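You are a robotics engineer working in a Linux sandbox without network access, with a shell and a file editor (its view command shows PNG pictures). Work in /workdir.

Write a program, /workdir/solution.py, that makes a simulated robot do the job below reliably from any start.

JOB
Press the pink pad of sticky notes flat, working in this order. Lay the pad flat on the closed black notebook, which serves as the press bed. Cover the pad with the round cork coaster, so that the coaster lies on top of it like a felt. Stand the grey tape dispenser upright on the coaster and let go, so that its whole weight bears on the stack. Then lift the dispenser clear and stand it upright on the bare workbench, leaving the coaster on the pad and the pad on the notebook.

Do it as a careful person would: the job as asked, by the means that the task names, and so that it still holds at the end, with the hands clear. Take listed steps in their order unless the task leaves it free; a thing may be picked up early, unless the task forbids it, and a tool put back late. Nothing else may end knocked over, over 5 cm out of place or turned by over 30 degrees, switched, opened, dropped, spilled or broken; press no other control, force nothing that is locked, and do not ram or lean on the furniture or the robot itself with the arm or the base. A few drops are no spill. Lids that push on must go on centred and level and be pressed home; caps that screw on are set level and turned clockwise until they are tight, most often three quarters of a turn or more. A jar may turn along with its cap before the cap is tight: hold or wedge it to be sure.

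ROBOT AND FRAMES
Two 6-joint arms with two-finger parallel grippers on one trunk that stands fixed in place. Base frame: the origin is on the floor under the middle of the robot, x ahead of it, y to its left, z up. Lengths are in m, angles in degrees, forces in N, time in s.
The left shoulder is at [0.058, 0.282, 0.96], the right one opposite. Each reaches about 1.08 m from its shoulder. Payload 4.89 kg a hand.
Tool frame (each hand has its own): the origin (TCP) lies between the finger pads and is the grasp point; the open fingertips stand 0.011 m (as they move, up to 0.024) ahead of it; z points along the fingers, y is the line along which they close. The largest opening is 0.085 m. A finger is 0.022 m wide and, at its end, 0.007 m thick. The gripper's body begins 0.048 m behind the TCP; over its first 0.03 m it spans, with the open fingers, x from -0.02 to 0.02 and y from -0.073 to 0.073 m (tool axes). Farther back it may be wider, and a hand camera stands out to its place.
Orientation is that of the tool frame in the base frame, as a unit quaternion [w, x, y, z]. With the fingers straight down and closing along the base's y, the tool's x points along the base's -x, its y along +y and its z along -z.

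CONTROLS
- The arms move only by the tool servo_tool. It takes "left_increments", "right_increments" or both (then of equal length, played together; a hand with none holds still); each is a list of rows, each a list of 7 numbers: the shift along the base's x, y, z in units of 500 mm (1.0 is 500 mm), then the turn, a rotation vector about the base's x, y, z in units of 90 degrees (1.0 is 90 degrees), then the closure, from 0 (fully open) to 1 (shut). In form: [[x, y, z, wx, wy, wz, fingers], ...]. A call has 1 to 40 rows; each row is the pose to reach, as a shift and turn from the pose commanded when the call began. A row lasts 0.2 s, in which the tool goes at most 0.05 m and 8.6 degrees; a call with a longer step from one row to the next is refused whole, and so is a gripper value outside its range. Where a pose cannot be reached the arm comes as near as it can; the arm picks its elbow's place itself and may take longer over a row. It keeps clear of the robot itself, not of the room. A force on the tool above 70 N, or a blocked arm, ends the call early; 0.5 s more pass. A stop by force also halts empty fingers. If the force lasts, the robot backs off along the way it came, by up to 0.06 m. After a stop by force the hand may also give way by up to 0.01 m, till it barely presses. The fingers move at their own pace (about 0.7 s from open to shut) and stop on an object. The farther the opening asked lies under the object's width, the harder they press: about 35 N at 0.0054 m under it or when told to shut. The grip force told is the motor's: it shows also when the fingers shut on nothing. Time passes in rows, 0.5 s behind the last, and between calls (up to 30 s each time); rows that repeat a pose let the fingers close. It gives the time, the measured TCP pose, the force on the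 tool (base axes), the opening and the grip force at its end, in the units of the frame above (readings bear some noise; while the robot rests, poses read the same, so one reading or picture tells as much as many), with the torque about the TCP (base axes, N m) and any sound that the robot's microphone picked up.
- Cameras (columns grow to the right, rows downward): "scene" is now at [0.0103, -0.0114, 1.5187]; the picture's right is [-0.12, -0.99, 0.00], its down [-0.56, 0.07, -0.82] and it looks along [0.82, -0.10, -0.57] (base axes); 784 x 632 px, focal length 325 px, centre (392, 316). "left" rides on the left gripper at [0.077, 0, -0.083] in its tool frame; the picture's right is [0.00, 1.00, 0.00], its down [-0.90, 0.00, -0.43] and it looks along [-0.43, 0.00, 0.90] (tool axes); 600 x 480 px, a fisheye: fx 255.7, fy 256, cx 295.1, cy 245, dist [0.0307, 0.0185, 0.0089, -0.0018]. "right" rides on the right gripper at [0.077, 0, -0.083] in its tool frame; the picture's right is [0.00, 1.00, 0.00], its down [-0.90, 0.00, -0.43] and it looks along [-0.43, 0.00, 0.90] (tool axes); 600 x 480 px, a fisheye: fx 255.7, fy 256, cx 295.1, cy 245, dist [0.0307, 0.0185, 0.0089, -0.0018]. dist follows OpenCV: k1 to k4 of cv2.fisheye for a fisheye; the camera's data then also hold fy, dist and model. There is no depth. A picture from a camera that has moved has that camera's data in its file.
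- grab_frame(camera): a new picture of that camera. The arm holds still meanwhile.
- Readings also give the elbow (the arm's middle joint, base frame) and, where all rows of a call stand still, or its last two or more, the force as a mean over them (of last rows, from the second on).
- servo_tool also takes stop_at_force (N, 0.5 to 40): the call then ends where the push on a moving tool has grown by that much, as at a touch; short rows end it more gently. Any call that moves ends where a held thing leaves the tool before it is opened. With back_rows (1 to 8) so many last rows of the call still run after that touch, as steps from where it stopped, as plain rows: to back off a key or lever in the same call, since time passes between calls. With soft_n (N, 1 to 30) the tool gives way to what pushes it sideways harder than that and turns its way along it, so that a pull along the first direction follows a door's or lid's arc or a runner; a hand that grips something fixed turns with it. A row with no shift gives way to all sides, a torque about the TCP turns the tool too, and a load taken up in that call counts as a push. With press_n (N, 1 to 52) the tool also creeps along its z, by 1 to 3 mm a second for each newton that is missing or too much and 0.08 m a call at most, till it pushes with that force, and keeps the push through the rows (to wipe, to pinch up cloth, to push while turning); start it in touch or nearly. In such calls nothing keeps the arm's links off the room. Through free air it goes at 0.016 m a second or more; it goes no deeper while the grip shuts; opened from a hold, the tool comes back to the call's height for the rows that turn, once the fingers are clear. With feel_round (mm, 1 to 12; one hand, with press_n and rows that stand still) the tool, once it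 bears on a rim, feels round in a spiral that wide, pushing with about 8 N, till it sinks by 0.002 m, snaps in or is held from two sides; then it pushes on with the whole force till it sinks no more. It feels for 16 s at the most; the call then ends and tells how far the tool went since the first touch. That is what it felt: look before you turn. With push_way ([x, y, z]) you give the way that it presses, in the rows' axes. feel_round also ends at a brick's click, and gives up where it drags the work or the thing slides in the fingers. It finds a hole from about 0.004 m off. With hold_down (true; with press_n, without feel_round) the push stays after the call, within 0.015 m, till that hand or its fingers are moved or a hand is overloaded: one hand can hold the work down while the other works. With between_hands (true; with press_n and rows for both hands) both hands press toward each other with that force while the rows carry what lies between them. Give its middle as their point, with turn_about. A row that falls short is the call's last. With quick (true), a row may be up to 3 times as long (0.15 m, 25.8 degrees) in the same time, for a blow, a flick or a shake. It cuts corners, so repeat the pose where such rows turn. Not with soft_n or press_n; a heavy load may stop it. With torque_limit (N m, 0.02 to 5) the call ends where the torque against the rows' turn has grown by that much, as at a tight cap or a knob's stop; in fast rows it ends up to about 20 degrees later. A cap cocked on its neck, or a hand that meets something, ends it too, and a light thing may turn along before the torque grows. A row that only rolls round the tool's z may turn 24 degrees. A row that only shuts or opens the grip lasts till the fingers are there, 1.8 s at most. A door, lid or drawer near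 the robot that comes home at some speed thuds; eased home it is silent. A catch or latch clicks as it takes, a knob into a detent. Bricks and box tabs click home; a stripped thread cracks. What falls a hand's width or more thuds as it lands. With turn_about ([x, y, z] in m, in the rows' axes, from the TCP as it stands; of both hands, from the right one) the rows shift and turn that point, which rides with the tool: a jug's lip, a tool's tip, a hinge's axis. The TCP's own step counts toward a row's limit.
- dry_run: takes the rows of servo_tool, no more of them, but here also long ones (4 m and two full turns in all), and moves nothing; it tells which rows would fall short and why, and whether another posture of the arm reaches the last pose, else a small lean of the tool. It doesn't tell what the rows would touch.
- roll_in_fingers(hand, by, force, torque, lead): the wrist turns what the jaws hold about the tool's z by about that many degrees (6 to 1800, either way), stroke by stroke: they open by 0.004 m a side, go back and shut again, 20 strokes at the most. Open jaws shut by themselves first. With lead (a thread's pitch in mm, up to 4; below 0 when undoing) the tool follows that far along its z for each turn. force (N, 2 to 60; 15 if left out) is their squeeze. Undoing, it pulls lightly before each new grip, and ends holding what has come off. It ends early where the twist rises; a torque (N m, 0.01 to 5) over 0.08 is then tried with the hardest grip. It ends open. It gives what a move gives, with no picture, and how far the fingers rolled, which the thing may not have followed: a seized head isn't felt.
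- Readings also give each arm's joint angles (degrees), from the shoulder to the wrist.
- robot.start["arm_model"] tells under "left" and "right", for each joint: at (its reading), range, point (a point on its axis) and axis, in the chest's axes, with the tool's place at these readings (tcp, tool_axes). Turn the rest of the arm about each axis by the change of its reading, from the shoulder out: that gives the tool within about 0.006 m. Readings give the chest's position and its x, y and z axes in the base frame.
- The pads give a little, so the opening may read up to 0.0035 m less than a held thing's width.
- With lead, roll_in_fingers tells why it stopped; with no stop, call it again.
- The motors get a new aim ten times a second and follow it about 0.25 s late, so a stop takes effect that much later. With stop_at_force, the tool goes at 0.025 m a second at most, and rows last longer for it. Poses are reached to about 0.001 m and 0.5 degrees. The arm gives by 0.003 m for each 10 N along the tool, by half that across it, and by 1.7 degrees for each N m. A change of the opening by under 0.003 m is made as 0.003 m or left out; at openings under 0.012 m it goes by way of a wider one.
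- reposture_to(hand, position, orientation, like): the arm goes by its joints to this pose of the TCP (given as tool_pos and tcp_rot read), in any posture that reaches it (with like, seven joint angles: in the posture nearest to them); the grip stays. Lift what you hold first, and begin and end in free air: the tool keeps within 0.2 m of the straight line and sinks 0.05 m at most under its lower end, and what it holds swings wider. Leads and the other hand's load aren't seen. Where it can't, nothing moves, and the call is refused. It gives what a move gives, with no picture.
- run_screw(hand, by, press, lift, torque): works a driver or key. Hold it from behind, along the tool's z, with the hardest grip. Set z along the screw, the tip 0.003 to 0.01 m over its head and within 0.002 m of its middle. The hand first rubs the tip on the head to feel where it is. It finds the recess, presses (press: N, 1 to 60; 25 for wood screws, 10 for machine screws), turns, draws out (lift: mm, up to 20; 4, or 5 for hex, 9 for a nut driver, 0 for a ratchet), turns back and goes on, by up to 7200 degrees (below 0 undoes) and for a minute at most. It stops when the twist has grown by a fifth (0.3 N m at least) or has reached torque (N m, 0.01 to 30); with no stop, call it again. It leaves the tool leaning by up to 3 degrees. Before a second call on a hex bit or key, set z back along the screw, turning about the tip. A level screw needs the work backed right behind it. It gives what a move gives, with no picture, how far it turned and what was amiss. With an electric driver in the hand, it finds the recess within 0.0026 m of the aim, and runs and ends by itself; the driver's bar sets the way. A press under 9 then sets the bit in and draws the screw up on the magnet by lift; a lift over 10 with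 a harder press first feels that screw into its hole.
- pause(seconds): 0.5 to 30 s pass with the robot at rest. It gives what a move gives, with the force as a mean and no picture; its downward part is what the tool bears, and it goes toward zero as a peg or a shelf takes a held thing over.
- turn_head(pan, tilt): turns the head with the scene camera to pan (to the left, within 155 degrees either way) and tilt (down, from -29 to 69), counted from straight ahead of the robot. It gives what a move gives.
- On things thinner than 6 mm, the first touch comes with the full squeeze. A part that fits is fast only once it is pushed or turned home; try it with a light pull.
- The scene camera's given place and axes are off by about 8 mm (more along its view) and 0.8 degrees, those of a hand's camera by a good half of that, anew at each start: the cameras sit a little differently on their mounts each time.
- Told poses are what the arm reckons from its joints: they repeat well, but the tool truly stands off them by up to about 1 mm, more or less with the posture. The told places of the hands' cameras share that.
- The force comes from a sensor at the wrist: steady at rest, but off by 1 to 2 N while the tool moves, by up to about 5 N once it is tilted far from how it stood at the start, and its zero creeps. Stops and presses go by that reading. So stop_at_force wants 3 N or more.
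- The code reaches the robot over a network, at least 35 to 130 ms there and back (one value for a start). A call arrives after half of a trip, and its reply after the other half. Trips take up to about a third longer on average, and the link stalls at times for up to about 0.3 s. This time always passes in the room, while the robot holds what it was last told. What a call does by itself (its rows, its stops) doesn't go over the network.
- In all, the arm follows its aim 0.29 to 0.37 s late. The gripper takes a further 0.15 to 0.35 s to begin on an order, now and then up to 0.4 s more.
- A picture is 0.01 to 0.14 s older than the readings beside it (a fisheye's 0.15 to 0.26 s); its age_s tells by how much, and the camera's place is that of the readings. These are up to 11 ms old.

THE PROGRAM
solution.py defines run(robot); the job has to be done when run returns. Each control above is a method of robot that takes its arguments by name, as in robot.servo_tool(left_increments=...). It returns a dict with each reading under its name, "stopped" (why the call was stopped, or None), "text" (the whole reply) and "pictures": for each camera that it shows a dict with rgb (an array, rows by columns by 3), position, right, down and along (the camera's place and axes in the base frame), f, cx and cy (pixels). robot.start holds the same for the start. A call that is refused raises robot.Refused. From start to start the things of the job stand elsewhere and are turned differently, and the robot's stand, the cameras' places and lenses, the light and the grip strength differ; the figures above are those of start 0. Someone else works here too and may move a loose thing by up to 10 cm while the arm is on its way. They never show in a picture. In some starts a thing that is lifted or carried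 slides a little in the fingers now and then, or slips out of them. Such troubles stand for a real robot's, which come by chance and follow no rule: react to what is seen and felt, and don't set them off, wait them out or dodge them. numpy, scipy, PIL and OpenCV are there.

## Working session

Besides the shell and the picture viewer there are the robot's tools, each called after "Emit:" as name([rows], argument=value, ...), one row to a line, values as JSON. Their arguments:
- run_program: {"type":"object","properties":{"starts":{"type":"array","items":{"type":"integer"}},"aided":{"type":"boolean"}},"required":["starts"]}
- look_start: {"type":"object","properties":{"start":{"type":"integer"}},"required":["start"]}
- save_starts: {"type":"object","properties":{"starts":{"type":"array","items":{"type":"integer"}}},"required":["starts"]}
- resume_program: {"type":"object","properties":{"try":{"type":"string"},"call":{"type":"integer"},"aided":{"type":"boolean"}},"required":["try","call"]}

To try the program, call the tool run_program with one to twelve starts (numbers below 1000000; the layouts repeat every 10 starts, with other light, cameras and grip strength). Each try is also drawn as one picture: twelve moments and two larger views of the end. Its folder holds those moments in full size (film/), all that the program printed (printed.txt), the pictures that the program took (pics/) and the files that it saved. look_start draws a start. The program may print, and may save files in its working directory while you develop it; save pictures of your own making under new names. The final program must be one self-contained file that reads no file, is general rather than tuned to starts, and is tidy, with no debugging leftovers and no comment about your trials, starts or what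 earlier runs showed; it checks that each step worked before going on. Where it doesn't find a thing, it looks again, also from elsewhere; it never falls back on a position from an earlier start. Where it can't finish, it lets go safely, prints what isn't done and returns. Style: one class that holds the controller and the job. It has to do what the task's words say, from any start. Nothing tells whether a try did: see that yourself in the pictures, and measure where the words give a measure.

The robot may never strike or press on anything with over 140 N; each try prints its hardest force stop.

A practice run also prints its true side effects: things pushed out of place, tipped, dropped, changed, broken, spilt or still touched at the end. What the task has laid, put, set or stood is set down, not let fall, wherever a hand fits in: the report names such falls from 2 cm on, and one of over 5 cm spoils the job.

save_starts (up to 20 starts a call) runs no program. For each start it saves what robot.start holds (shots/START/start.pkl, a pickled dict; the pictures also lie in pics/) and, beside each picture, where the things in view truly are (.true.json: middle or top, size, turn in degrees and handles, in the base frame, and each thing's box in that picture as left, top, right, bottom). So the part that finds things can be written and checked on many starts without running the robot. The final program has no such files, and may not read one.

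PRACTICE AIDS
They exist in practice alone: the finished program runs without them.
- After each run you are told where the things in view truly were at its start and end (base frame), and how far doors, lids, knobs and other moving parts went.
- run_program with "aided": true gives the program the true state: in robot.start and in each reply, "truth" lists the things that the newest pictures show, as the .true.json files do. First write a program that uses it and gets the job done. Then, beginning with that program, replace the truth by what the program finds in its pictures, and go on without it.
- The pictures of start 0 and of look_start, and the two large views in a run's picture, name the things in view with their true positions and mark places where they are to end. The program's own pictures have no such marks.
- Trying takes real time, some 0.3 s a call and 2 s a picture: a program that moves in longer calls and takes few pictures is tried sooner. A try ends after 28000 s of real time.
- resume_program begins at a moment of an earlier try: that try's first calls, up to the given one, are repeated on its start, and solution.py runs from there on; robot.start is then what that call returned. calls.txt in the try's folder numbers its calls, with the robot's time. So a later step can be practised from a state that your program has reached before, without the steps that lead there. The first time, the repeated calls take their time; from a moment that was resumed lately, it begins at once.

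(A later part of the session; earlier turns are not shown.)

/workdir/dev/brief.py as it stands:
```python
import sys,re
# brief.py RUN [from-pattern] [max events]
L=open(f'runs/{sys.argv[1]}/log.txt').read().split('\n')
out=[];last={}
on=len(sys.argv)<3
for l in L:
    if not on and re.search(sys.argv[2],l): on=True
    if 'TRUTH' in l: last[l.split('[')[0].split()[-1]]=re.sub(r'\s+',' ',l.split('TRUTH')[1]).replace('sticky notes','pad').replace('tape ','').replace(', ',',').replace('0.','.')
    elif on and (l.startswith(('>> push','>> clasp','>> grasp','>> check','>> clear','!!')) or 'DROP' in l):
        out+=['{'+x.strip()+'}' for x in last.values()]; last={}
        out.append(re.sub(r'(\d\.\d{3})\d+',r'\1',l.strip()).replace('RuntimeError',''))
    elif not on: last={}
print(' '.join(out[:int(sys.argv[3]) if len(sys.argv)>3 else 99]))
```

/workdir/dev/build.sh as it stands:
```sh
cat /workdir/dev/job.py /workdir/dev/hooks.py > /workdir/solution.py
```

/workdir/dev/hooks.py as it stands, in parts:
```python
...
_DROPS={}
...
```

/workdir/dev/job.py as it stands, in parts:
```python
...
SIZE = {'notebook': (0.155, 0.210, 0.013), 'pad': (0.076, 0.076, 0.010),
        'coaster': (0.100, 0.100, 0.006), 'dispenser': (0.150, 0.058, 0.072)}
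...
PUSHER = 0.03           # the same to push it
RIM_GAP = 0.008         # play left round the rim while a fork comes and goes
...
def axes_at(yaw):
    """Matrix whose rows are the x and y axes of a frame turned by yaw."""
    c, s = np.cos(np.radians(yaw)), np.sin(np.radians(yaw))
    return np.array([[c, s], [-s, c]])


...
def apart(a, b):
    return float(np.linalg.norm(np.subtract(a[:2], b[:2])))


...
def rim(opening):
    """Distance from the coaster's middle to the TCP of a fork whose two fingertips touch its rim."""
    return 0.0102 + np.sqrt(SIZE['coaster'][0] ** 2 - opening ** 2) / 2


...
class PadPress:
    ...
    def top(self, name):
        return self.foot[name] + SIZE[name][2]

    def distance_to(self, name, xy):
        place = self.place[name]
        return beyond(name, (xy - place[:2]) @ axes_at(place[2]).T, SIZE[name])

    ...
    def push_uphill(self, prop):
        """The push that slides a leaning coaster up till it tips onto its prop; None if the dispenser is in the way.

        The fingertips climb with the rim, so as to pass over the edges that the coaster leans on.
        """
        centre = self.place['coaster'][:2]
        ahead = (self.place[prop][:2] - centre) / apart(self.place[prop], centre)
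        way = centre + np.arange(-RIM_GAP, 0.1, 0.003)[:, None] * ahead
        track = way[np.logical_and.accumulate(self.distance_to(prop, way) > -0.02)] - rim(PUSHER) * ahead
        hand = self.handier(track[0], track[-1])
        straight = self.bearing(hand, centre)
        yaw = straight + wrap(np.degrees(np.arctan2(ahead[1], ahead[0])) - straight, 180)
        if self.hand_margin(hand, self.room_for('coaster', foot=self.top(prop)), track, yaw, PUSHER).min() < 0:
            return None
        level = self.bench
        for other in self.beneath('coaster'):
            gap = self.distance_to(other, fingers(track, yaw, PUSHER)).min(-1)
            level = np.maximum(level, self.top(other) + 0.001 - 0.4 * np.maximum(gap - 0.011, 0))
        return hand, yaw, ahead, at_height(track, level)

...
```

Emit:
run_program(starts=[33,34,37,39,26], aided=true)

```text
start 33: the program ran to its end; ended at 482 s after 299 calls; force stops 0; side effects: none; picture: runs/022_start33/film.png
truly, at the start (base frame, m): sticky notes middle [0.753, -0.415, 0.765], turned 21.0 degrees; notebook middle [0.735, -0.201, 0.766], turned -108.0 degrees; coaster middle [0.801, 0.299, 0.763], turned -36.0 degrees; tape dispenser middle [0.66, 0.327, 0.796], turned -70.0 degrees; plywood workbench top [0.97, -0.1, 0.76], turned 180.0 degrees; teal memory stick middle [0.914, -0.06, 0.764], turned -108.0 degrees; light strip remote middle [0.94, -0.155, 0.765], turned 180.0 degrees; rechargeable battery middle [0.956, -0.251, 0.771], turned -176.0 degrees; orange memory stick middle [0.922, -0.023, 0.764], turned -76.0 degrees; rechargeable battery middle [0.963, -0.268, 0.771], turned -177.0 degrees
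truly, at the end (base frame, m): sticky notes middle [0.708, -0.184, 0.778], turned -17.0 degrees; notebook middle [0.735, -0.201, 0.766], turned -108.0 degrees; coaster middle [0.708, -0.183, 0.786], turned -26.0 degrees; tape dispenser middle [0.691, 0.327, 0.796], turned -70.0 degrees; plywood workbench top [0.97, -0.1, 0.76], turned 180.0 degrees; remote dim key middle [0.932, -0.188, 0.771], slid to -0.0 (shut 0.0, open 0.002); remote colour key middle [0.945, -0.157, 0.771], slid to -0.0 (shut 0.0, open 0.002); light strip remote middle [0.94, -0.155, 0.765], turned 180.0 degrees; remote power key middle [0.957, -0.127, 0.771], slid to -0.0 (shut 0.0, open 0.002); rechargeable battery middle [0.956, -0.251, 0.771], turned -176.0 degrees; teal memory stick middle [0.914, -0.06, 0.764], turned -108.0 degrees; rechargeable battery middle [0.963, -0.268, 0.771], turned -177.0 degrees; rechargeable battery middle [0.957, -0.297, 0.771], turned -12.0 degrees; battery tray middle [0.96, -0.29, 0.767], turned 180.0 degrees; orange memory stick middle [0.922, -0.023, 0.764], turned -76.0 degrees; rechargeable battery middle [0.964, -0.326, 0.771], turned -167.0 degrees
truly, parts that move: copier copy key slides from 0 (shut) to 2 (open) mm: -0 at the start, -0 to -0 on the way, -0 at the end; remote dim key slides from 0 (shut) to 2 (open) mm: -0 at the start, -0 to -0 on the way, -0 at the end; remote colour key slides from 0 (shut) to 2 (open) mm: -0 at the start, -0 to -0 on the way, -0 at the end; copier power key slides from 0 (shut) to 2 (open) mm: -0 at the start, -0 to -0 on the way, -0 at the end; remote power key slides from 0 (shut) to 2 (open) mm: -0 at the start, -0 to -0 on the way, -0 at the end
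While trying to cover the pad with the coaster: test drop.
The pad has been pressed.

start 34: the program ran to its end; ended at 564 s after 327 calls; force stops 0; side effects: none; picture: runs/022_start34/film.png
truly, at the start (base frame, m): sticky notes middle [0.767, -0.213, 0.765], turned -76.0 degrees; notebook middle [0.758, -0.002, 0.766], turned 101.0 degrees; coaster middle [0.765, 0.216, 0.763], turned -80.0 degrees; tape dispenser middle [0.786, 0.467, 0.796], turned 78.0 degrees; plywood workbench top [1.02, -0.1, 0.76], turned 180.0 degrees
truly, at the end (base frame, m): sticky notes middle [0.758, -0.009, 0.778], turned -79.0 degrees; notebook middle [0.758, -0.005, 0.766], turned 101.0 degrees; coaster middle [0.756, -0.01, 0.786], turned -91.0 degrees; tape dispenser middle [0.786, 0.438, 0.796], turned 78.0 degrees; plywood workbench top [1.02, -0.1, 0.76], turned 180.0 degrees; orange memory stick middle [0.972, -0.023, 0.764], turned -76.0 degrees; teal memory stick middle [0.964, -0.06, 0.764], turned -108.0 degrees; mobile phone middle [1.015, 0.087, 0.764], turned -156.0 degrees; remote power key middle [1.007, -0.127, 0.771], slid to -0.0 (shut 0.0, open 0.002); light strip remote middle [0.99, -0.155, 0.765], turned 180.0 degrees; remote colour key middle [0.995, -0.157, 0.771], slid to -0.0 (shut 0.0, open 0.002); remote dim key middle [0.982, -0.188, 0.771], slid to -0.0 (shut 0.0, open 0.002); sponge middle [1.15, 0.055, 0.776]; rechargeable battery middle [1.006, -0.252, 0.771], turned -176.0 degrees; wireless charging pad middle [1.122, -0.1, 0.764], turned 180.0 degrees; rechargeable battery middle [1.013, -0.269, 0.771], turned -177.0 degrees
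truly, parts that move: remote dim key slides from 0 (shut) to 2 (open) mm: -0 at the start, -0 to -0 on the way, -0 at the end; remote colour key slides from 0 (shut) to 2 (open) mm: -0 at the start, -0 to -0 on the way, -0 at the end; remote power key slides from 0 (shut) to 2 (open) mm: -0 at the start, -0 to -0 on the way, -0 at the end
While trying to cover the pad with the coaster: test drop.
While trying to cover the pad with the coaster: the coaster would not slide.
The pad has been pressed.

start 37: the program ran to its end; ended at 1154 s after 626 calls; force stops 0; side effects: notebook was pushed out of place; picture: runs/022_start37/film.png
truly, at the start (base frame, m): sticky notes middle [0.677, -0.329, 0.765], turned -88.0 degrees; notebook middle [0.739, -0.073, 0.766], turned 82.0 degrees; coaster middle [0.698, 0.109, 0.763], turned -129.0 degrees; tape dispenser middle [0.827, 0.157, 0.796], turned 96.0 degrees; plywood workbench top [0.97, -0.1, 0.76], turned 180.0 degrees; remote dim key middle [0.932, -0.188, 0.771], slid to -0.0 (shut 0.0, open 0.002); light strip remote middle [0.94, -0.155, 0.765], turned 180.0 degrees; remote colour key middle [0.945, -0.157, 0.771], slid to -0.0 (shut 0.0, open 0.002); teal memory stick middle [0.914, -0.06, 0.764], turned -108.0 degrees; rechargeable battery middle [0.956, -0.251, 0.771], turned -176.0 degrees
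truly, at the end (base frame, m): sticky notes middle [0.727, -0.196, 0.778], turned -99.0 degrees; notebook middle [0.729, -0.193, 0.766], turned 81.0 degrees; coaster middle [0.738, -0.144, 0.782], turned -109.0 degrees; tape dispenser middle [0.827, 0.157, 0.796], turned 96.0 degrees; plywood workbench top [0.97, -0.1, 0.76], turned 180.0 degrees; remote dim key middle [0.932, -0.188, 0.771], slid to -0.0 (shut 0.0, open 0.002); remote colour key middle [0.945, -0.157, 0.771], slid to -0.0 (shut 0.0, open 0.002); light strip remote middle [0.94, -0.155, 0.765], turned 180.0 degrees; teal memory stick middle [0.914, -0.06, 0.764], turned -108.0 degrees; remote power key middle [0.957, -0.127, 0.771], slid to -0.0 (shut 0.0, open 0.002); rechargeable battery middle [0.956, -0.251, 0.771], turned -176.0 degrees; orange memory stick middle [0.922, -0.023, 0.764], turned -76.0 degrees; rechargeable battery middle [0.963, -0.268, 0.771], turned -177.0 degrees; rechargeable battery middle [0.957, -0.297, 0.771], turned -12.0 degrees; battery tray middle [0.96, -0.29, 0.767], turned 180.0 degrees; rechargeable battery middle [0.964, -0.326, 0.771], turned -167.0 degrees
truly, parts that move: remote dim key slides from 0 (shut) to 2 (open) mm: -0 at the start, -0 to -0 on the way, -0 at the end; remote colour key slides from 0 (shut) to 2 (open) mm: -0 at the start, -0 to -0 on the way, -0 at the end; remote power key slides from 0 (shut) to 2 (open) mm: -0 at the start, -0 to -0 on the way, -0 at the end
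While trying to lay the pad on the notebook: the pad slipped out.
While trying to cover the pad with the coaster: the pad was hidden.
While trying to cover the pad with the coaster: test drop.
While trying to cover the pad with the coaster: the coaster would not slide.
While trying to cover the pad with the coaster: the coaster would not slide.
While trying to cover the pad with the coaster: the coaster would not slide.
While trying to cover the pad with the coaster: the coaster would not slide.
While trying to cover the pad with the coaster: the coaster would not slide.
While trying to cover the pad with the coaster: the coaster would not slide.
While trying to cover the pad with the coaster: the coaster would not slide.
While trying to cover the pad with the coaster: the coaster would not slide.
While trying to cover the pad with the coaster: the coaster would not slide.
While trying to cover the pad with the coaster: the coaster would not slide.
While trying to cover the pad with the coaster: the coaster would not slide.
While trying to cover the pad with the coaster: the coaster would not slide.
While trying to cover the pad with the coaster: the coaster would not slide.
While trying to cover the pad with the coaster: the coaster would not slide.
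While trying to cover the pad with the coaster: the coaster would not slide.
While trying to cover the pad with the coaster: the coaster would not slide.
While trying to cover the pad with the coaster: the coaster would not slide.
While trying to cover the pad with the coaster: the coaster would not slide.
While trying to cover the pad with the coaster: the coaster would not slide.
While trying to cover the pad with the coaster: the coaster would not slide.
Not done: cover the pad with the coaster; stand the dispenser on the coaster; stand the dispenser on the bare bench.

start 39: the program ran to its end; ended at 510 s after 315 calls; force stops 0; side effects: none; picture: runs/022_start39/film.png
truly, at the start (base frame, m): sticky notes middle [0.827, -0.256, 0.765], turned -165.0 degrees; notebook middle [0.76, -0.09, 0.766], turned 180.0 degrees; coaster middle [0.817, 0.094, 0.763], turned 98.0 degrees; tape dispenser middle [0.745, 0.272, 0.796], turned -64.0 degrees; plywood workbench top [0.97, -0.15, 0.76], turned 180.0 degrees; remote dim key middle [0.932, -0.238, 0.771], slid to -0.0 (shut 0.0, open 0.002); light strip remote middle [0.94, -0.205, 0.765], turned 180.0 degrees; remote colour key middle [0.945, -0.207, 0.771], slid to -0.0 (shut 0.0, open 0.002); teal memory stick middle [0.914, -0.11, 0.764], turned -108.0 degrees; rechargeable battery middle [0.956, -0.301, 0.771], turned -176.0 degrees; remote power key middle [0.957, -0.177, 0.771], slid to -0.0 (shut 0.0, open 0.002); rechargeable battery middle [0.963, -0.318, 0.771], turned -177.0 degrees; rechargeable battery middle [0.957, -0.347, 0.771], turned -12.0 degrees; battery tray middle [0.96, -0.34, 0.767], turned 180.0 degrees; orange memory stick middle [0.922, -0.073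, 0.764], turned -76.0 degrees; rechargeable battery middle [0.964, -0.376, 0.771], turned -167.0 degrees
truly, at the end (base frame, m): sticky notes middle [0.759, -0.092, 0.778], turned 180.0 degrees; notebook middle [0.76, -0.09, 0.766], turned 180.0 degrees; coaster middle [0.755, -0.093, 0.786], turned 97.0 degrees; tape dispenser middle [0.744, 0.273, 0.796], turned -65.0 degrees; plywood workbench top [0.97, -0.15, 0.76], turned 180.0 degrees; orange memory stick middle [0.922, -0.073, 0.764], turned -76.0 degrees; teal memory stick middle [0.914, -0.11, 0.764], turned -108.0 degrees; remote power key middle [0.957, -0.177, 0.771], slid to -0.0 (shut 0.0, open 0.002); mobile phone middle [0.965, 0.037, 0.764], turned -156.0 degrees; remote colour key middle [0.945, -0.207, 0.771], slid to -0.0 (shut 0.0, open 0.002); light strip remote middle [0.94, -0.205, 0.765], turned 180.0 degrees; remote dim key middle [0.932, -0.238, 0.771], slid to -0.0 (shut 0.0, open 0.002); rechargeable battery middle [0.956, -0.301, 0.771], turned -176.0 degrees; wireless charging pad middle [1.072, -0.15, 0.764], turned 180.0 degrees; sponge middle [1.1, 0.005, 0.776]; rechargeable battery middle [0.963, -0.318, 0.771], turned -177.0 degrees
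truly, parts that move: remote dim key slides from 0 (shut) to 2 (open) mm: -0 at the start, -0 to -0 on the way, -0 at the end; remote colour key slides from 0 (shut) to 2 (open) mm: -0 at the start, -0 to -0 on the way, -0 at the end; remote power key slides from 0 (shut) to 2 (open) mm: -0 at the start, -0 to -0 on the way, -0 at the end
While trying to cover the pad with the coaster: test drop.
While trying to stand the dispenser on the coaster: the dispenser slid in the fingers.
While trying to stand the dispenser on the coaster: the dispenser slid in the fingers.
The pad has been pressed.

start 26: the program ran to its end; ended at 784 s after 476 calls; force stops 0; side effects: none; picture: runs/022_start26/film.png
truly, at the start (base frame, m): sticky notes middle [0.766, -0.462, 0.765], turned -121.0 degrees; notebook middle [0.743, 0.004, 0.766], turned 96.0 degrees; coaster middle [0.777, 0.157, 0.763], turned 88.0 degrees; tape dispenser middle [0.719, 0.332, 0.796], turned 99.0 degrees; plywood workbench top [1.02, -0.1, 0.76], turned 180.0 degrees
truly, at the end (base frame, m): sticky notes middle [0.734, -0.035, 0.778], turned -90.0 degrees; notebook middle [0.735, -0.036, 0.766], turned 90.0 degrees; coaster middle [0.732, -0.036, 0.786], turned 54.0 degrees; tape dispenser middle [0.731, 0.332, 0.796], turned 99.0 degrees; plywood workbench top [1.02, -0.1, 0.76], turned 180.0 degrees; orange memory stick middle [0.972, -0.023, 0.764], turned -76.0 degrees; teal memory stick middle [0.964, -0.06, 0.764], turned -108.0 degrees; mobile phone middle [1.015, 0.087, 0.764], turned -156.0 degrees; remote power key middle [1.007, -0.127, 0.771], slid to -0.0 (shut 0.0, open 0.002); light strip remote middle [0.99, -0.155, 0.765], turned 180.0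 degrees; remote colour key middle [0.995, -0.157, 0.771], slid to -0.0 (shut 0.0, open 0.002); remote dim key middle [0.982, -0.188, 0.771], slid to -0.0 (shut 0.0, open 0.002); rechargeable battery middle [1.006, -0.252, 0.771], turned -176.0 degrees; rechargeable battery middle [1.013, -0.269, 0.771], turned -177.0 degrees; wireless charging pad middle [1.122, -0.1, 0.764], turned 180.0 degrees; battery tray middle [1.01, -0.29, 0.767], turned 180.0 degrees
truly, parts that move: copier power key slides from 0 (shut) to 2 (open) mm: -0 at the start, -0 to -0 on the way, -0 at the end; remote dim key slides from 0 (shut) to 2 (open) mm: -0 at the start, -0 to -0 on the way, -0 at the end; remote colour key slides from 0 (shut) to 2 (open) mm: -0 at the start, -0 to -0 on the way, -0 at the end; remote power key slides from 0 (shut) to 2 (open) mm: -0 at the start, -0 to -0 on the way, -0 at the end; copier copy key slides from 0 (shut) to 2 (open) mm: -0 at the start, -0 to -0 on the way, -0 at the end; copier erase key slides from 0 (shut) to 2 (open) mm: -0 at the start, -0 to -0 on the way, -0 at the end
While trying to lay the pad on the notebook: something lay where the bench was felt.
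While trying to cover the pad with the coaster: test drop.
While trying to take it back: the coaster slipped out.
While trying to cover the pad with the coaster: the coaster would not slide.
While trying to cover the pad with the coaster: the coaster would not slide.
While trying to cover the pad with the coaster: the coaster would not slide.
While trying to cover the pad with the coaster: the coaster would not slide.
While trying to cover the pad with the coaster: the coaster would not slide.
While trying to cover the pad with the coaster: the coaster would not slide.
While trying to cover the pad with the coaster: the coaster would not slide.
The pad has been pressed.
```

```bash
cd /workdir; python3 dev/brief.py 022_start37 'DROP' 26; echo; echo; python3 dev/brief.py 022_start26 'DROP' 40; echo; echo; python3 dev/brief.py 022_start34 'DROP' 16; echo; echo; python3 dev/brief.py 022_start33 'DROP' 10; echo; echo; python3 dev/brief.py 022_start39 'DROP' 10
```

```text
DROP coaster 0.091 {coaster [.719,.021,.773] -132.0 tilt 12} !! carry ('test drop') !! cover_pad ('test drop') >> check_things >> push_coaster left -78.238 [ 0.203 -0.979] [[0.706, 0.083, 0.759], [0.713, 0.048, 0.769]] {pad [.738,-.074,.778] -96.0 tilt 0} {coaster [.729,-.003,.779] -127.0 tilt 14} >> push_coaster left -81.223 [ 0.152 -0.988] [[0.718, 0.06, 0.763], [0.727, 0.003, 0.777]] {pad [.739,-.077,.778] -95.0 tilt 0} {notebook [.74,-.077,.766] 83.0 tilt 0} {coaster [.732,-.01,.779] -124.0 tilt 14} !! push_coaster ('the coaster would not slide') !! cover_pad ('the coaster would not slide') >> check_things >> push_coaster left -82.670 [ 0.127 -0.991] [[0.723, 0.054, 0.764], [0.729, 0.001, 0.776]] {pad [.74,-.083,.778] -95.0 tilt 0} {notebook [.741,-.083,.766] 83.0 tilt 0} {coaster [.736,-.018,.78] -12.0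 tilt 14} !! push_coaster ('the coaster would not slide') !! cover_pad ('the coaster would not slide') >> check_things >> push_coaster left -84.444 [ 0.096 -0.995] [[0.728, 0.046, 0.764], [0.733, -0.007, 0.777]] {pad [.741,-.087,.778] -95.0 tilt 0} {notebook [.742,-.086,.766] 83.0 tilt 0} {coaster [.74,-.023,.78] -116.0 tilt 14}


DROP coaster 0.057 {coaster [.759,.065,.781] 74.0 tilt 15} !! carry ('test drop') !! cover_pad ('test drop') !! carry ('the coaster slipped out') >> check_things >> push_coaster left -108.202 [-0.312 -0.949] [[0.782, 0.126, 0.769], [0.767, 0.081, 0.779]] {pad [.739,.001,.778] -85.0 tilt 0} {notebook [.741,-.001,.766] 95.0 tilt 0} {coaster [.757,.063,.78] 74.0 tilt 15} !! push_coaster ('the coaster would not slide') !! cover_pad ('the coaster would not slide') >> check_things >> push_coaster left -106.380 [-0.282 -0.959] [[0.777, 0.125, 0.767], [0.763, 0.076, 0.779]] {pad [.738,-.002,.778] -86.0 tilt 0} {notebook [.741,-.004,.766] 94.0 tilt 0} {coaster [.754,.062,.78] 71.0 tilt 18} !! push_coaster ('the coaster would not slide') !! cover_pad ('the coaster would not slide') {coaster [.754,.062,.78] 72.0 tilt 15} >> check_things >> push_coaster left -104.394 [-0.248 -0.968] [[0.772, 0.124, 0.766], [0.76, 0.075, 0.778]] {pad [.737,-.008,.778] -86.0 tilt 0} {notebook [.739,-.009,.766] 94.0 tilt 0} {coaster [.75,.055,.78] 69.0 tilt 15} !! push_coaster ('the coaster would not slide') !! cover_pad ('the coaster would not slide') >> check_things >> push_coaster left -103.843 [-0.239 -0.970] [[0.768, 0.118, 0.766], [0.755, 0.066, 0.778]] {pad [.735,-.012,.778] -87.0 tilt 0} {notebook [.738,-.013,.766] 93.0 tilt 0} {coaster [.746,.053,.781] 65.0 tilt 21} !! push_coaster ('the coaster would not slide') !! cover_pad ('the coaster would not slide') {coaster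 [.746,.053,.779] 66.0 tilt 15} >> check_things >> push_coaster left -100.958 [-0.190 -0.981] [[0.76, 0.116, 0.764], [0.75, 0.063, 0.778]] {pad [.734,-.017,.778] -87.0 tilt 0} {notebook [.737,-.018,.766] 93.0 tilt 0} {coaster [.742,.047,.78] 63.0 tilt 17}


DROP coaster 0.107 {coaster [.76,.105,.771] -89.0 tilt 10} !! carry ('test drop') !! cover_pad ('test drop') >> check_things >> push_coaster left -92.993 [-0.052 -0.998] [[0.764, 0.167, 0.759], [0.761, 0.119, 0.767]] {pad [.757,-.004,.778] -79.0 tilt 0} {coaster [.755,.065,.779] -9.0 tilt 14} >> push_coaster left -88.028 [ 0.034 -0.999] [[0.752, 0.129, 0.763], [0.754, 0.072, 0.777]] {pad [.757,-.006,.778] -8.0 tilt 0} {notebook [.758,-.005,.766] 101.0 tilt 0} {coaster [.749,.058,.78] -98.0 tilt 16} !! push_coaster ('the coaster would not slide') !! cover_pad ('the coaster would not slide') {coaster [.749,.058,.78] -97.0 tilt 14} >> check_things


DROP coaster 0.110 {coaster [.725,-.071,.77] -32.0 tilt 8} !! carry ('test drop') !! cover_pad ('test drop') >> check_things >> push_coaster left -18.057 [-0.950  0.309] [[0.787, -0.093, 0.759], [0.694, -0.062, 0.759]] {coaster [.638,-.044,.763] -28.0 tilt 0} >> clasp_coaster -35 {coaster [.707,-.183,.786] -26.0 tilt 0} >> check_things


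DROP coaster 0.047 {coaster [.774,-.045,.785] 99.0 tilt 10} !! carry ('test drop') !! cover_pad ('test drop') >> check_things >> push_coaster left -112.456 [-0.381 -0.924] [[0.801, 0.016, 0.773], [0.786, -0.02, 0.779]] {coaster [.764,-.074,.786] 98.0 tilt 0} >> clasp_coaster 0 {coaster [.754,-.093,.786] 97.0 tilt 0} >> check_things
```

```bash
cd /workdir; awk '/>> push_coaster/{c++} c==2' runs/022_start37/log.txt | head -24 | cut -c1-200; echo; awk '/>> push_coaster/{c++} c==1' runs/022_start26/log.txt | head -20 | cut -c1-200; ls runs/022_start37/film
```

```text
>> push_coaster left -81.2239545073291 [ 0.15257266 -0.98829226] [[0.718, 0.06, 0.763], [0.727, 0.003, 0.777]]
194 338s servo r17 [0.4997, -0.4993, 0.9791] F[0.1, 0.4, -0.3] w0.0852 g0.0  
195 342s servo l15 [0.718, 0.0592, 0.9087] F[-0.1, 0.4, -0.2] w0.0852 g0.0  
196 344s servo l6 [0.7177, 0.0603, 0.8331] F[0.3, -0.4, 1.5] w0.0852 g0.0  
197 pic left
      confirm coaster [0.6, 0.6]
198 347s servo l4 [0.7177, 0.0602, 0.8332] F[0.3, -0.2, 1.5] w0.03 g0.0  
199 351s servo l17 [0.7176, 0.0605, 0.784] F[0.5, -0.2, 0.8] w0.03 g0.0  
200 352s servo l2 [0.7175, 0.0605, 0.7894] F[0.9, -0.5, 0.4] w0.03 g0.0  
201 355s servo l19 [0.7231, 0.0271, 0.8] F[-0.3, 0.1, 1.8] w0.0304 g0.2  stopped in row 14 (left hand): TOUCH; th
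      TRUTH sticky notes [0.739, -0.077, 0.778] -95.0 tilt 0
      TRUTH notebook [0.74, -0.077, 0.766] 83.0 tilt 0
      TRUTH coaster [0.732, -0.009, 0.781] -125.0 tilt 22
202 357s servo l2 [0.7216, 0.0348, 0.7992] F[0.2, -0.4, 0.4] w0.03 g0.1  
      TRUTH coaster [0.732, -0.01, 0.779] -124.0 tilt 14
!! push_coaster RuntimeError('the coaster would not slide')
!! cover_pad RuntimeError('the coaster would not slide')
>> recover
203 358s servo l5 [0.7219, 0.0349, 0.909] F[0.0, -0.6, 0.3] w0.03 g0.0  
>> check_things
204 361s servo l11 [0.8847, 0.1338, 0.9489] F[-0.2, -0.2, 0.5] w0.0852 g0.0  
205 pic left
      see dispenser [ 0.828  0.153 94.508] foot 0.759 score 1.00 n 72 err 1.1 -4.5 -1.5
206 365s servo l16 [0.4997, 0.4993, 0.9788] F[0.4, 0.0, 0.4] w0.0852 g0.1  

>> push_coaster left 35.21410400223539 [0.81700298 0.57663345] [[0.724, 0.119, 0.759], [0.747, 0.136, 0.759]]
 91 160s servo l10 [0.7241, 0.1194, 0.9096] F[0.5, -0.1, -0.2] w0.0851 g0.1  
 92 162s servo l7 [0.7242, 0.1195, 0.8051] F[0.4, 0.1, 0.0] w0.0851 g0.0  
 93 pic left
      confirm coaster [0.96, 0.96]
 94 164s servo l4 [0.7242, 0.1195, 0.8052] F[0.1, -0.2, -0.1] w0.03 g0.0  
 95 167s servo l9 [0.7242, 0.1194, 0.7837] F[-0.2, -0.7, 1.1] w0.03 g0.1  stopped in row 9 (left hand): TOUCH; the
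 96 168s servo l1 [0.7242, 0.1193, 0.7845] F[0.2, -0.2, -0.3] w0.03 g0.1  
 97 170s servo l6 [0.7468, 0.1354, 0.7841] F[0.5, -0.5, -0.5] w0.03 g0.1  
      TRUTH coaster [0.794, 0.169, 0.763] 86.0 tilt 0
 98 171s servo l2 [0.7405, 0.1313, 0.7843] F[0.9, -0.1, -0.2] w0.03 g0.0  
 99 172s servo l5 [0.7404, 0.131, 0.9088] F[0.5, 0.0, -0.5] w0.03 g0.1  
100 175s servo l10 [0.8506, 0.1491, 0.9495] F[0.1, -0.8, -0.7] w0.0851 g0.0  
101 pic left
      see coaster [ 0.795  0.17  -0.001] foot 0.759 score 0.96 n 72 err 1.3 0.9 -0.0
>> clasp_coaster -45
102 180s servo l19 [0.8396, 0.2149, 0.9093] F[0.4, -0.6, -0.7] w0.0851 g0.1 r19 [0.7508, 0.1256, 0.9089] F[0.0, 0.2, 0.3] w0.0851 g0.1  
103 182s servo l7 [0.8395, 0.214, 0.8052] F[0.3, -0.4, 0.2] w0.0851 g0.0 r7 [0.7512, 0.1252, 0.8056] F[0.1, 0.0, -0.2] w0.0851 g0.1  
104 pic left
      confirm coaster [0.84, 0.84]
00_0s.png
01_36s.png
02_92s.png
03_133s.png
04_191s.png
05_268s.png
06_412s.png
07_574s.png
08_712s.png
09_833s.png
10_1029s.png
11_1154s.png
```

View /workdir/runs/022_start37/film.png

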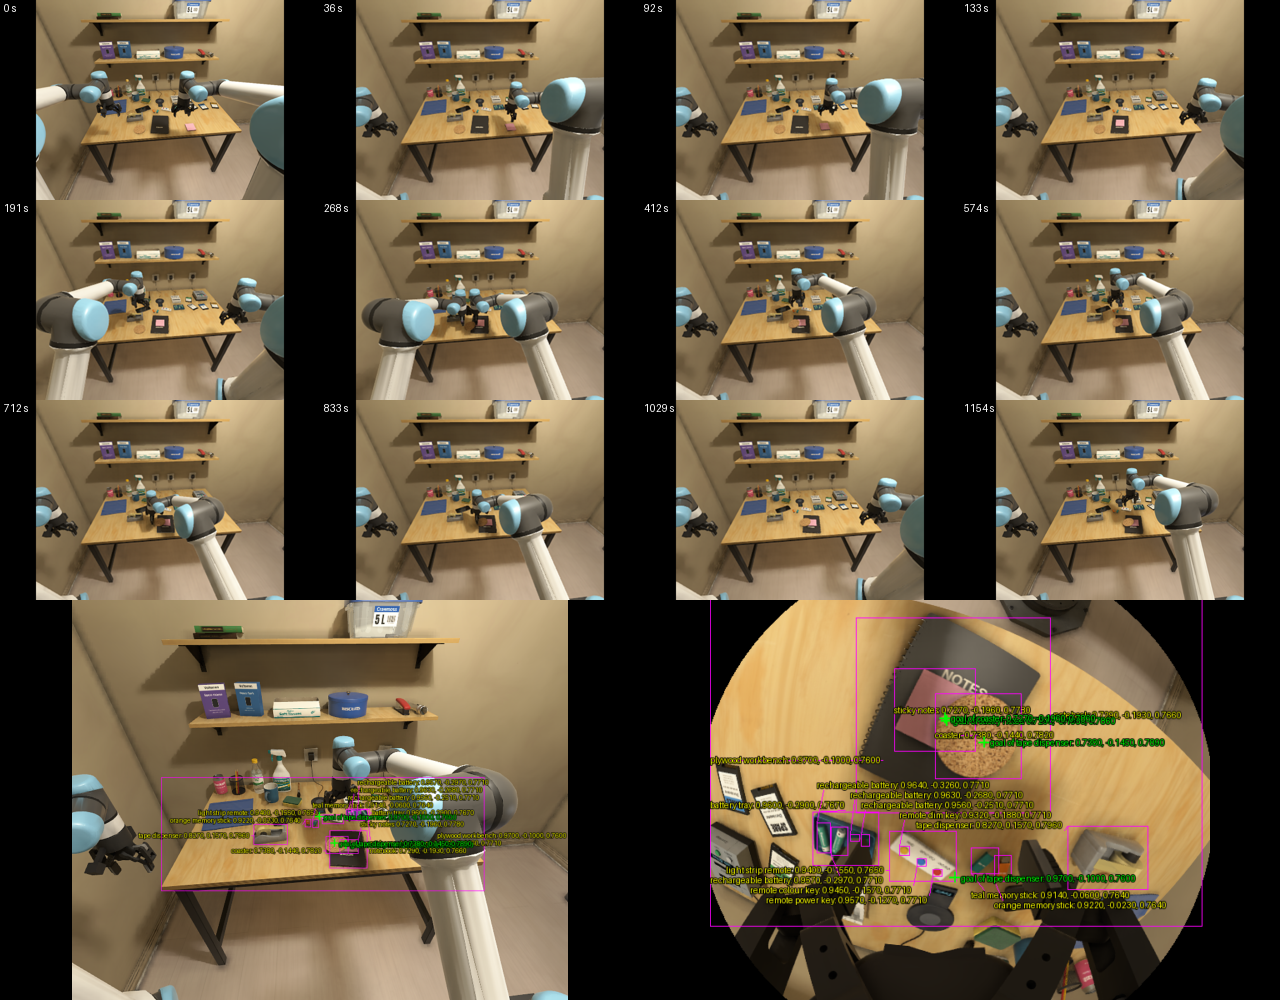

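```bash
cd /workdir; python3 - <<'E'
s=open('dev/job.py').read()
def rep(a,b):
    global s
    assert s.count(a)==1,(s.count(a),a)
    s=s.replace(a,b)
rep('''        centre = self.place['coaster'][:2]
        ahead = (self.place[prop][:2] - centre) / apart(self.place[prop], centre)
        way = centre + np.arange(-RIM_GAP, 0.1, 0.003)[:, None] * ahead
        track = way[np.logical_and.accumulate(self.distance_to(prop, way) > -0.02)] - rim(PUSHER) * ahead
''','''        centre, middle, frame = self.place['coaster'][:2], self.place[prop][:2], axes_at(self.place[prop][2])
        core = np.array(SIZE[prop][:2]) / 2 - 0.02
        goal = middle + np.clip((centre - middle) @ frame.T, -core, core) @ frame
        ahead = (goal - centre) / apart(goal, centre)
        track = np.linspace(centre - RIM_GAP * ahead, goal, 20) - rim(PUSHER) * ahead
''')
rep("self.top(other) + 0.001 - 0.4 * np.maximum(gap - 0.011, 0))","self.top(other) - 0.33 * np.maximum(gap - 0.005, 0))")
open('dev/job.py','w').write(s)
E
cat > dev/drops.py <<'E'

import os,random
random.seed(os.urandom(8))
_DROPS.update(coaster=[random.uniform(0.055,0.1)])
ROUNDS=19
E
cat dev/job.py dev/hooks.py dev/drops.py > solution.py
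```

```text
(no output)
```

Emit:
run_program(starts=[34,37,26,2], aided=true)

```text
start 34: the program ran to its end; ended at 480 s after 287 calls; force stops 0; side effects: none; picture: runs/023_start34/film.png
truly, at the start (base frame, m): sticky notes middle [0.767, -0.213, 0.765], turned -76.0 degrees; notebook middle [0.758, -0.002, 0.766], turned 101.0 degrees; coaster middle [0.765, 0.216, 0.763], turned -80.0 degrees; tape dispenser middle [0.786, 0.467, 0.796], turned 78.0 degrees; plywood workbench top [1.02, -0.1, 0.76], turned 180.0 degrees
truly, at the end (base frame, m): sticky notes middle [0.757, -0.004, 0.778], turned -79.0 degrees; notebook middle [0.758, -0.006, 0.766], turned 101.0 degrees; coaster middle [0.756, -0.005, 0.786], turned -90.0 degrees; tape dispenser middle [0.785, 0.438, 0.796], turned 78.0 degrees; plywood workbench top [1.02, -0.1, 0.76], turned 180.0 degrees; orange memory stick middle [0.972, -0.023, 0.764], turned -76.0 degrees; teal memory stick middle [0.964, -0.06, 0.764], turned -108.0 degrees; mobile phone middle [1.015, 0.087, 0.764], turned -156.0 degrees; remote power key middle [1.007, -0.127, 0.771], slid to -0.0 (shut 0.0, open 0.002); light strip remote middle [0.99, -0.155, 0.765], turned 180.0 degrees; remote colour key middle [0.995, -0.157, 0.771], slid to -0.0 (shut 0.0, open 0.002); remote dim key middle [0.982, -0.188, 0.771], slid to -0.0 (shut 0.0, open 0.002); rechargeable battery middle [1.006, -0.252, 0.771], turned -176.0 degrees; sponge middle [1.15, 0.055, 0.776]; wireless charging pad middle [1.122, -0.1, 0.764], turned 180.0 degrees; rechargeable battery middle [1.013, -0.269, 0.771], turned -177.0 degrees
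truly, parts that move: remote dim key slides from 0 (shut) to 2 (open) mm: -0 at the start, -0 to -0 on the way, -0 at the end; remote colour key slides from 0 (shut) to 2 (open) mm: -0 at the start, -0 to -0 on the way, -0 at the end; remote power key slides from 0 (shut) to 2 (open) mm: -0 at the start, -0 to -0 on the way, -0 at the end
While trying to cover the pad with the coaster: test drop.
The pad has been pressed.

start 37: the program ran to its end; ended at 472 s after 280 calls; force stops 0; side effects: none; picture: runs/023_start37/film.png
truly, at the start (base frame, m): sticky notes middle [0.677, -0.329, 0.765], turned -88.0 degrees; notebook middle [0.739, -0.073, 0.766], turned 82.0 degrees; coaster middle [0.698, 0.109, 0.763], turned -129.0 degrees; tape dispenser middle [0.827, 0.157, 0.796], turned 96.0 degrees; plywood workbench top [0.97, -0.1, 0.76], turned 180.0 degrees; remote dim key middle [0.932, -0.188, 0.771], slid to -0.0 (shut 0.0, open 0.002); light strip remote middle [0.94, -0.155, 0.765], turned 180.0 degrees; remote colour key middle [0.945, -0.157, 0.771], slid to -0.0 (shut 0.0, open 0.002); teal memory stick middle [0.914, -0.06, 0.764], turned -108.0 degrees; rechargeable battery middle [0.956, -0.251, 0.771], turned -176.0 degrees
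truly, at the end (base frame, m): sticky notes middle [0.739, -0.072, 0.778], turned -96.0 degrees; notebook middle [0.739, -0.073, 0.766], turned 82.0 degrees; coaster middle [0.738, -0.074, 0.786], turned -135.0 degrees; tape dispenser middle [0.827, 0.157, 0.796], turned 95.0 degrees; plywood workbench top [0.97, -0.1, 0.76], turned 180.0 degrees; teal memory stick middle [0.914, -0.06, 0.764], turned -108.0 degrees; orange memory stick middle [0.922, -0.023, 0.764], turned -76.0 degrees; remote power key middle [0.957, -0.127, 0.771], slid to -0.0 (shut 0.0, open 0.002); remote colour key middle [0.945, -0.157, 0.771], slid to -0.0 (shut 0.0, open 0.002); light strip remote middle [0.94, -0.155, 0.765], turned 180.0 degrees; remote dim key middle [0.932, -0.188, 0.771], slid to -0.0 (shut 0.0, open 0.002); mobile phone middle [0.965, 0.087, 0.764], turned -156.0 degrees; rechargeable battery middle [0.956, -0.251, 0.771], turned -176.0 degrees; rechargeable battery middle [0.963, -0.268, 0.771], turned -177.0 degrees; wireless charging pad middle [1.072, -0.1, 0.764], turned 180.0 degrees; battery tray middle [0.96, -0.29, 0.767], turned 180.0 degrees
truly, parts that move: remote dim key slides from 0 (shut) to 2 (open) mm: -0 at the start, -0 to -0 on the way, -0 at the end; remote colour key slides from 0 (shut) to 2 (open) mm: -0 at the start, -0 to -0 on the way, -0 at the end; remote power key slides from 0 (shut) to 2 (open) mm: -0 at the start, -0 to -0 on the way, -0 at the end
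While trying to lay the pad on the notebook: the pad has been moved.
While trying to cover the pad with the coaster: test drop.
The pad has been pressed.

start 26: the program ran to its end; ended at 714 s after 481 calls; force stops 0; side effects: none; picture: runs/023_start26/film.png
truly, at the start (base frame, m): sticky notes middle [0.766, -0.462, 0.765], turned -121.0 degrees; notebook middle [0.743, 0.004, 0.766], turned 96.0 degrees; coaster middle [0.777, 0.157, 0.763], turned 88.0 degrees; tape dispenser middle [0.719, 0.332, 0.796], turned 99.0 degrees; plywood workbench top [1.02, -0.1, 0.76], turned 180.0 degrees
truly, at the end (base frame, m): sticky notes middle [0.739, 0.006, 0.778], turned -84.0 degrees; notebook middle [0.743, 0.004, 0.766], turned 96.0 degrees; coaster middle [0.741, 0.006, 0.786], turned 89.0 degrees; tape dispenser middle [0.743, 0.006, 0.825], turned 99.0 degrees; plywood workbench top [1.02, -0.1, 0.76], turned 180.0 degrees; teal memory stick middle [0.964, -0.06, 0.764], turned -108.0 degrees; orange memory stick middle [0.972, -0.023, 0.764], turned -76.0 degrees; remote power key middle [1.007, -0.127, 0.771], slid to -0.0 (shut 0.0, open 0.002); light strip remote middle [0.99, -0.155, 0.765], turned 180.0 degrees; remote colour key middle [0.995, -0.157, 0.771], slid to -0.0 (shut 0.0, open 0.002); remote dim key middle [0.982, -0.188, 0.771], slid to -0.0 (shut 0.0, open 0.002); mobile phone middle [1.015, 0.087, 0.764], turned -156.0 degrees; rechargeable battery middle [1.006, -0.252, 0.771], turned -176.0 degrees; rechargeable battery middle [1.013, -0.269, 0.771], turned -177.0 degrees; battery tray middle [1.01, -0.29, 0.767], turned 180.0 degrees; rechargeable battery middle [1.007, -0.297, 0.771], turned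 -12.0 degrees
truly, parts that move: copier power key slides from 0 (shut) to 2 (open) mm: -0 at the start, -0 to -0 on the way, -0 at the end; remote dim key slides from 0 (shut) to 2 (open) mm: -0 at the start, -0 to -0 on the way, -0 at the end; remote colour key slides from 0 (shut) to 2 (open) mm: -0 at the start, -0 to -0 on the way, -0 at the end; remote power key slides from 0 (shut) to 2 (open) mm: -0 at the start, -0 to -0 on the way, -0 at the end; copier copy key slides from 0 (shut) to 2 (open) mm: -0 at the start, -0 to -0 on the way, -0 at the end; copier erase key slides from 0 (shut) to 2 (open) mm: -0 at the start, -0 to -0 on the way, -0 at the end
While trying to cover the pad with the coaster: test drop.
While trying to lay the pad on the notebook: the hands missed the coaster.
While trying to lay the pad on the notebook: the hands missed the coaster.
While trying to lay the pad on the notebook: the hands missed the coaster.
While trying to lay the pad on the notebook: the hands missed the coaster.
Not done: stand the dispenser on the bare bench.

start 2: the program ran to its end; ended at 705 s after 437 calls; force stops 0; side effects: none; picture: runs/023_start2/film.png
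truly, at the start (base frame, m): sticky notes middle [0.713, -0.42, 0.765], turned -108.0 degrees; notebook middle [0.739, -0.108, 0.766], turned 95.0 degrees; coaster middle [0.747, 0.094, 0.763], turned -57.0 degrees; tape dispenser middle [0.748, 0.329, 0.796], turned -87.0 degrees; plywood workbench top [0.97, -0.15, 0.76], turned 180.0 degrees
truly, at the end (base frame, m): sticky notes middle [0.739, -0.118, 0.778], turned -85.0 degrees; notebook middle [0.74, -0.119, 0.766], turned 94.0 degrees; coaster middle [0.673, -0.295, 0.763], turned -37.0 degrees; tape dispenser middle [0.747, 0.339, 0.796], turned -82.0 degrees; plywood workbench top [0.97, -0.15, 0.76], turned 180.0 degrees; teal memory stick middle [0.914, -0.11, 0.764], turned -108.0 degrees; orange memory stick middle [0.922, -0.073, 0.764], turned -76.0 degrees; remote power key middle [0.957, -0.177, 0.771], slid to -0.0 (shut 0.0, open 0.002); remote colour key middle [0.945, -0.207, 0.771], slid to -0.0 (shut 0.0, open 0.002); light strip remote middle [0.94, -0.205, 0.765], turned 180.0 degrees; remote dim key middle [0.932, -0.238, 0.771], slid to -0.0 (shut 0.0, open 0.002); mobile phone middle [0.965, 0.037, 0.764], turned -156.0 degrees; rechargeable battery middle [0.956, -0.301, 0.771], turned -176.0 degrees; rechargeable battery middle [0.963, -0.318, 0.771], turned -177.0 degrees; wireless charging pad middle [1.072, -0.15, 0.764], turned 180.0 degrees; battery tray middle [0.96, -0.34, 0.767], turned 180.0 degrees
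truly, parts that move: remote dim key slides from 0 (shut) to 2 (open) mm: -0 at the start, -0 to -0 on the way, -0 at the end; remote colour key slides from 0 (shut) to 2 (open) mm: -0 at the start, -0 to -0 on the way, -0 at the end; remote power key slides from 0 (shut) to 2 (open) mm: -0 at the start, -0 to -0 on the way, -0 at the end; copier power key slides from 0 (shut) to 2 (open) mm: -0 at the start, -0 to -0 on the way, -0 at the end; copier copy key slides from 0 (shut) to 2 (open) mm: -0 at the start, -0 to -0 on the way, -0 at the end
While trying to lay the pad on the notebook: the pad slipped out.
While trying to cover the pad with the coaster: test drop.
While trying to stand the dispenser on the bare bench: the dispenser slipped out.
While trying to stand the dispenser on the bare bench: the dispenser slipped out.
Not done: cover the pad with the coaster; stand the dispenser on the coaster; stand the dispenser on the bare bench.
```

```bash
cd /workdir; python3 dev/brief.py 023_start26 'DROP' 40; echo; echo; python3 dev/brief.py 023_start2 'DROP' 50; echo; awk '/>> put_away/{c++} c==1' runs/023_start2/log.txt | head -48 | cut -c1-170
```

```text
DROP coaster 0.075 {coaster [.766,.079,.779] 89.0 tilt 20} !! carry ('test drop') !! cover_pad ('test drop') >> check_things >> clear_coaster >> clasp_coaster 10 {coaster [.766,.079,.779] 89.0 tilt 19} !! clasp_coaster ('the hands missed the coaster') !! clear_coaster ('the hands missed the coaster') !! lay_pad ('the hands missed the coaster') {coaster [.766,.079,.779] 89.0 tilt 20} >> check_things >> clear_coaster >> clasp_coaster 10 {coaster [.766,.079,.779] 88.0 tilt 19} !! clasp_coaster ('the hands missed the coaster') !! clear_coaster ('the hands missed the coaster') !! lay_pad ('the hands missed the coaster')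 >> check_things >> clear_coaster >> clasp_coaster 10 !! clasp_coaster ('the hands missed the coaster') !! clear_coaster ('the hands missed the coaster') !! lay_pad ('the hands missed the coaster') >> check_things >> clear_coaster >> clasp_coaster 10 !! clasp_coaster ('the hands missed the coaster') !! clear_coaster ('the hands missed the coaster') !! lay_pad ('the hands missed the coaster') {coaster [.767,.081,.776] 9.0 tilt 0} >> check_things >> clear_coaster >> push_coaster left -83.536 [ 0.112 -0.993] [[0.761, 0.147, 0.759], [0.764, 0.126, 0.764]] {coaster [.77,.068,.776] 9.0 tilt 0} >> clasp_coaster 5 {coaster [.773,-.157,.763] 94.0 tilt 0} >> grasp left pad 5.831 0 0.016 0.073 0.0 {pad [.739,.006,.778] -84.0 tilt 0}


DROP coaster 0.094 {coaster [.744,-.015,.773] -54.0 tilt 12} !! carry ('test drop') !! cover_pad ('test drop') >> check_things >> push_coaster left -84.594 [ 0.094 -0.995] [[0.738, 0.049, 0.76], [0.741, 0.01, 0.765]] {pad [.739,-.11,.778] -85.0 tilt 0} {coaster [.746,-.046,.78] -55.0 tilt 14} >> push_coaster right 94.511 [ 0.078 -0.996] [[0.742, 0.019, 0.762], [0.746, -0.035, 0.775]] {pad [.739,-.12,.778] -86.0 tilt 0} {notebook [.739,-.119,.766] 94.0 tilt 0} {coaster [.751,-.093,.786] -57.0 tilt 0} >> clasp_coaster 0 {coaster [.738,-.121,.786] -55.0 tilt 0} >> check_things >> grasp left dispenser -85.569 0.0 0.032 0.046 0.02 {dispenser [.739,-.132,.825] -86.0 tilt 0} >> check_things >> grasp left dispenser -85.081 0.0 0.032 0.046 0.02 {dispenser [.741,-.056,.818] -86.0 tilt 19} {coaster [.737,-.099,.791] -56.0 tilt 19} !! carry ('the dispenser slipped out') !! put_away ('the dispenser slipped out') >> check_things >> grasp left dispenser -83.329 0.0 0.032 0.046 0.02 {coaster [.731,-.112,.784] -56.0 tilt 10} {dispenser [.739,-.03,.809] -83.0 tilt 10}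 {pad [.711,-.163,.778] -118.0 tilt 0} !! carry ('the dispenser slipped out') !! put_away ('the dispenser slipped out') >> check_things >> grasp left dispenser -80.828 0.0 0.032 0.046 0.02 {pad [.715,-.164,.778] -118.0 tilt 0} {coaster [.736,-.111,.783] -55.0 tilt 9} {dispenser [.747,.339,.796] -82.0 tilt 0} >> check_things >> clear_coaster >> push_coaster right 60.982 [-0.485 -0.874] [[0.768, -0.054, 0.773], [0.745, -0.095, 0.775]] {pad [.713,-.166,.778] -118.0 tilt 0} {coaster [.717,-.146,.786] -55.0 tilt 0} >> clasp_coaster 0 {coaster [.674,-.296,.763] -38.0 tilt 0} >> grasp right pad 61.106 0 0.016 0.073 0.0 {pad [.739,-.118,.778] -85.0 tilt 0} >> check_things

>> put_away
270 433s servo r15 [0.4998, -0.501, 0.9802] F[0.5, 0.9, 0.5] w0.0851 g0.0  
271 436s servo l11 [0.798, 0.3329, 0.9806] F[0.5, 0.6, 0.1] w0.0851 g0.0  
272 pic left
273 439s servo l14 [0.743, -0.1306, 0.9504] F[0.2, 0.0, -0.2] w0.0851 g0.0  
274 pic left
      see dispenser [ 0.739 -0.125 94.918] foot 0.789 score 0.95 n 72 err 0.0 6.5 0.9
>> grasp left dispenser -85.08186236456501 0.0 0.032 0.046 0.02
275 442s servo l9 [0.7397, -0.1255, 0.9108] F[0.1, 0.2, 0.2] w0.0851 g0.1  
276 443s servo l3 [0.7388, -0.1256, 0.9008] F[0.2, 0.0, 0.1] w0.0851 g0.1  
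277 pic left
      see dispenser [ 0.739 -0.122 94.464] foot 0.789 score 0.94 n 72 err -0.0 10.3 0.5
278 445s servo l3 [0.739, -0.1217, 0.9013] F[0.5, -0.3, 0.3] w0.0851 g0.0  
279 449s servo l20 [0.7392, -0.1214, 0.8218] F[0.0, 0.4, 0.3] w0.0851 g0.0  
280 452s servo l4 [0.7391, -0.1214, 0.822] F[0.1, 0.2, 0.3] w0.0583 g36.5 T[-0.05, 0.07, 0.02] 
281 pic left
>> carry [0.74782472 0.33844357]
282 453s servo l4 [0.7396, -0.1212, 0.8389] F[0.1, 0.2, -6.4] w0.0583 g36.6 T[0.02, 0.04, 0.01] 
      TRUTH tape dispenser [0.74, -0.132, 0.842] -86.0 tilt 0
283 455s servo l5 [0.7402, -0.0635, 0.8401] F[-0.1, 1.7, 1.1] w0.058 g37.1 T[0.07, 0.04, 0.01] 
      TRUTH coaster [0.738, -0.106, 0.794] -53.0 tilt 20
      TRUTH tape dispenser [0.74, -0.061, 0.82] -85.0 tilt 20
284 pic left
      slide 22.9 true 24.1
285 457s servo l4 [0.741, -0.064, 0.8621] F[0.8, 1.5, 0.7] w0.0464 g0.2  stopped in row 4 (left hand): the held thing left the tool; the commanded pose is now the measure
      TRUTH coaster [0.737, -0.099, 0.791] -56.0 tilt 19
      TRUTH tape dispenser [0.741, -0.056, 0.818] -86.0 tilt 19
!! carry RuntimeError('the dispenser slipped out')
!! put_away RuntimeError('the dispenser slipped out')
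>> recover
286 459s servo l4 [0.741, -0.064, 0.8621] F[0.4, 0.3, 0.2] w0.0851 g0.0  
287 460s servo l2 [0.7408, -0.0639, 0.9107] F[0.6, -0.1, -0.1] w0.0851 g0.1  
>> check_things
288 464s servo l18 [0.5, 0.5001, 0.9793] F[0.4, -0.1, 0.1] w0.0851 g0.0  
289 468s servo r16 [0.7935, -0.0363, 0.9503] F[0.2, 0.5, 0.5] w0.0851 g0.1  
290 pic right
      see dispenser [ 7.430e-01 -5.200e-02  9.621e+01] foot 0.773 score 0.93 n 69 err 1.5 3.6 2.2
```

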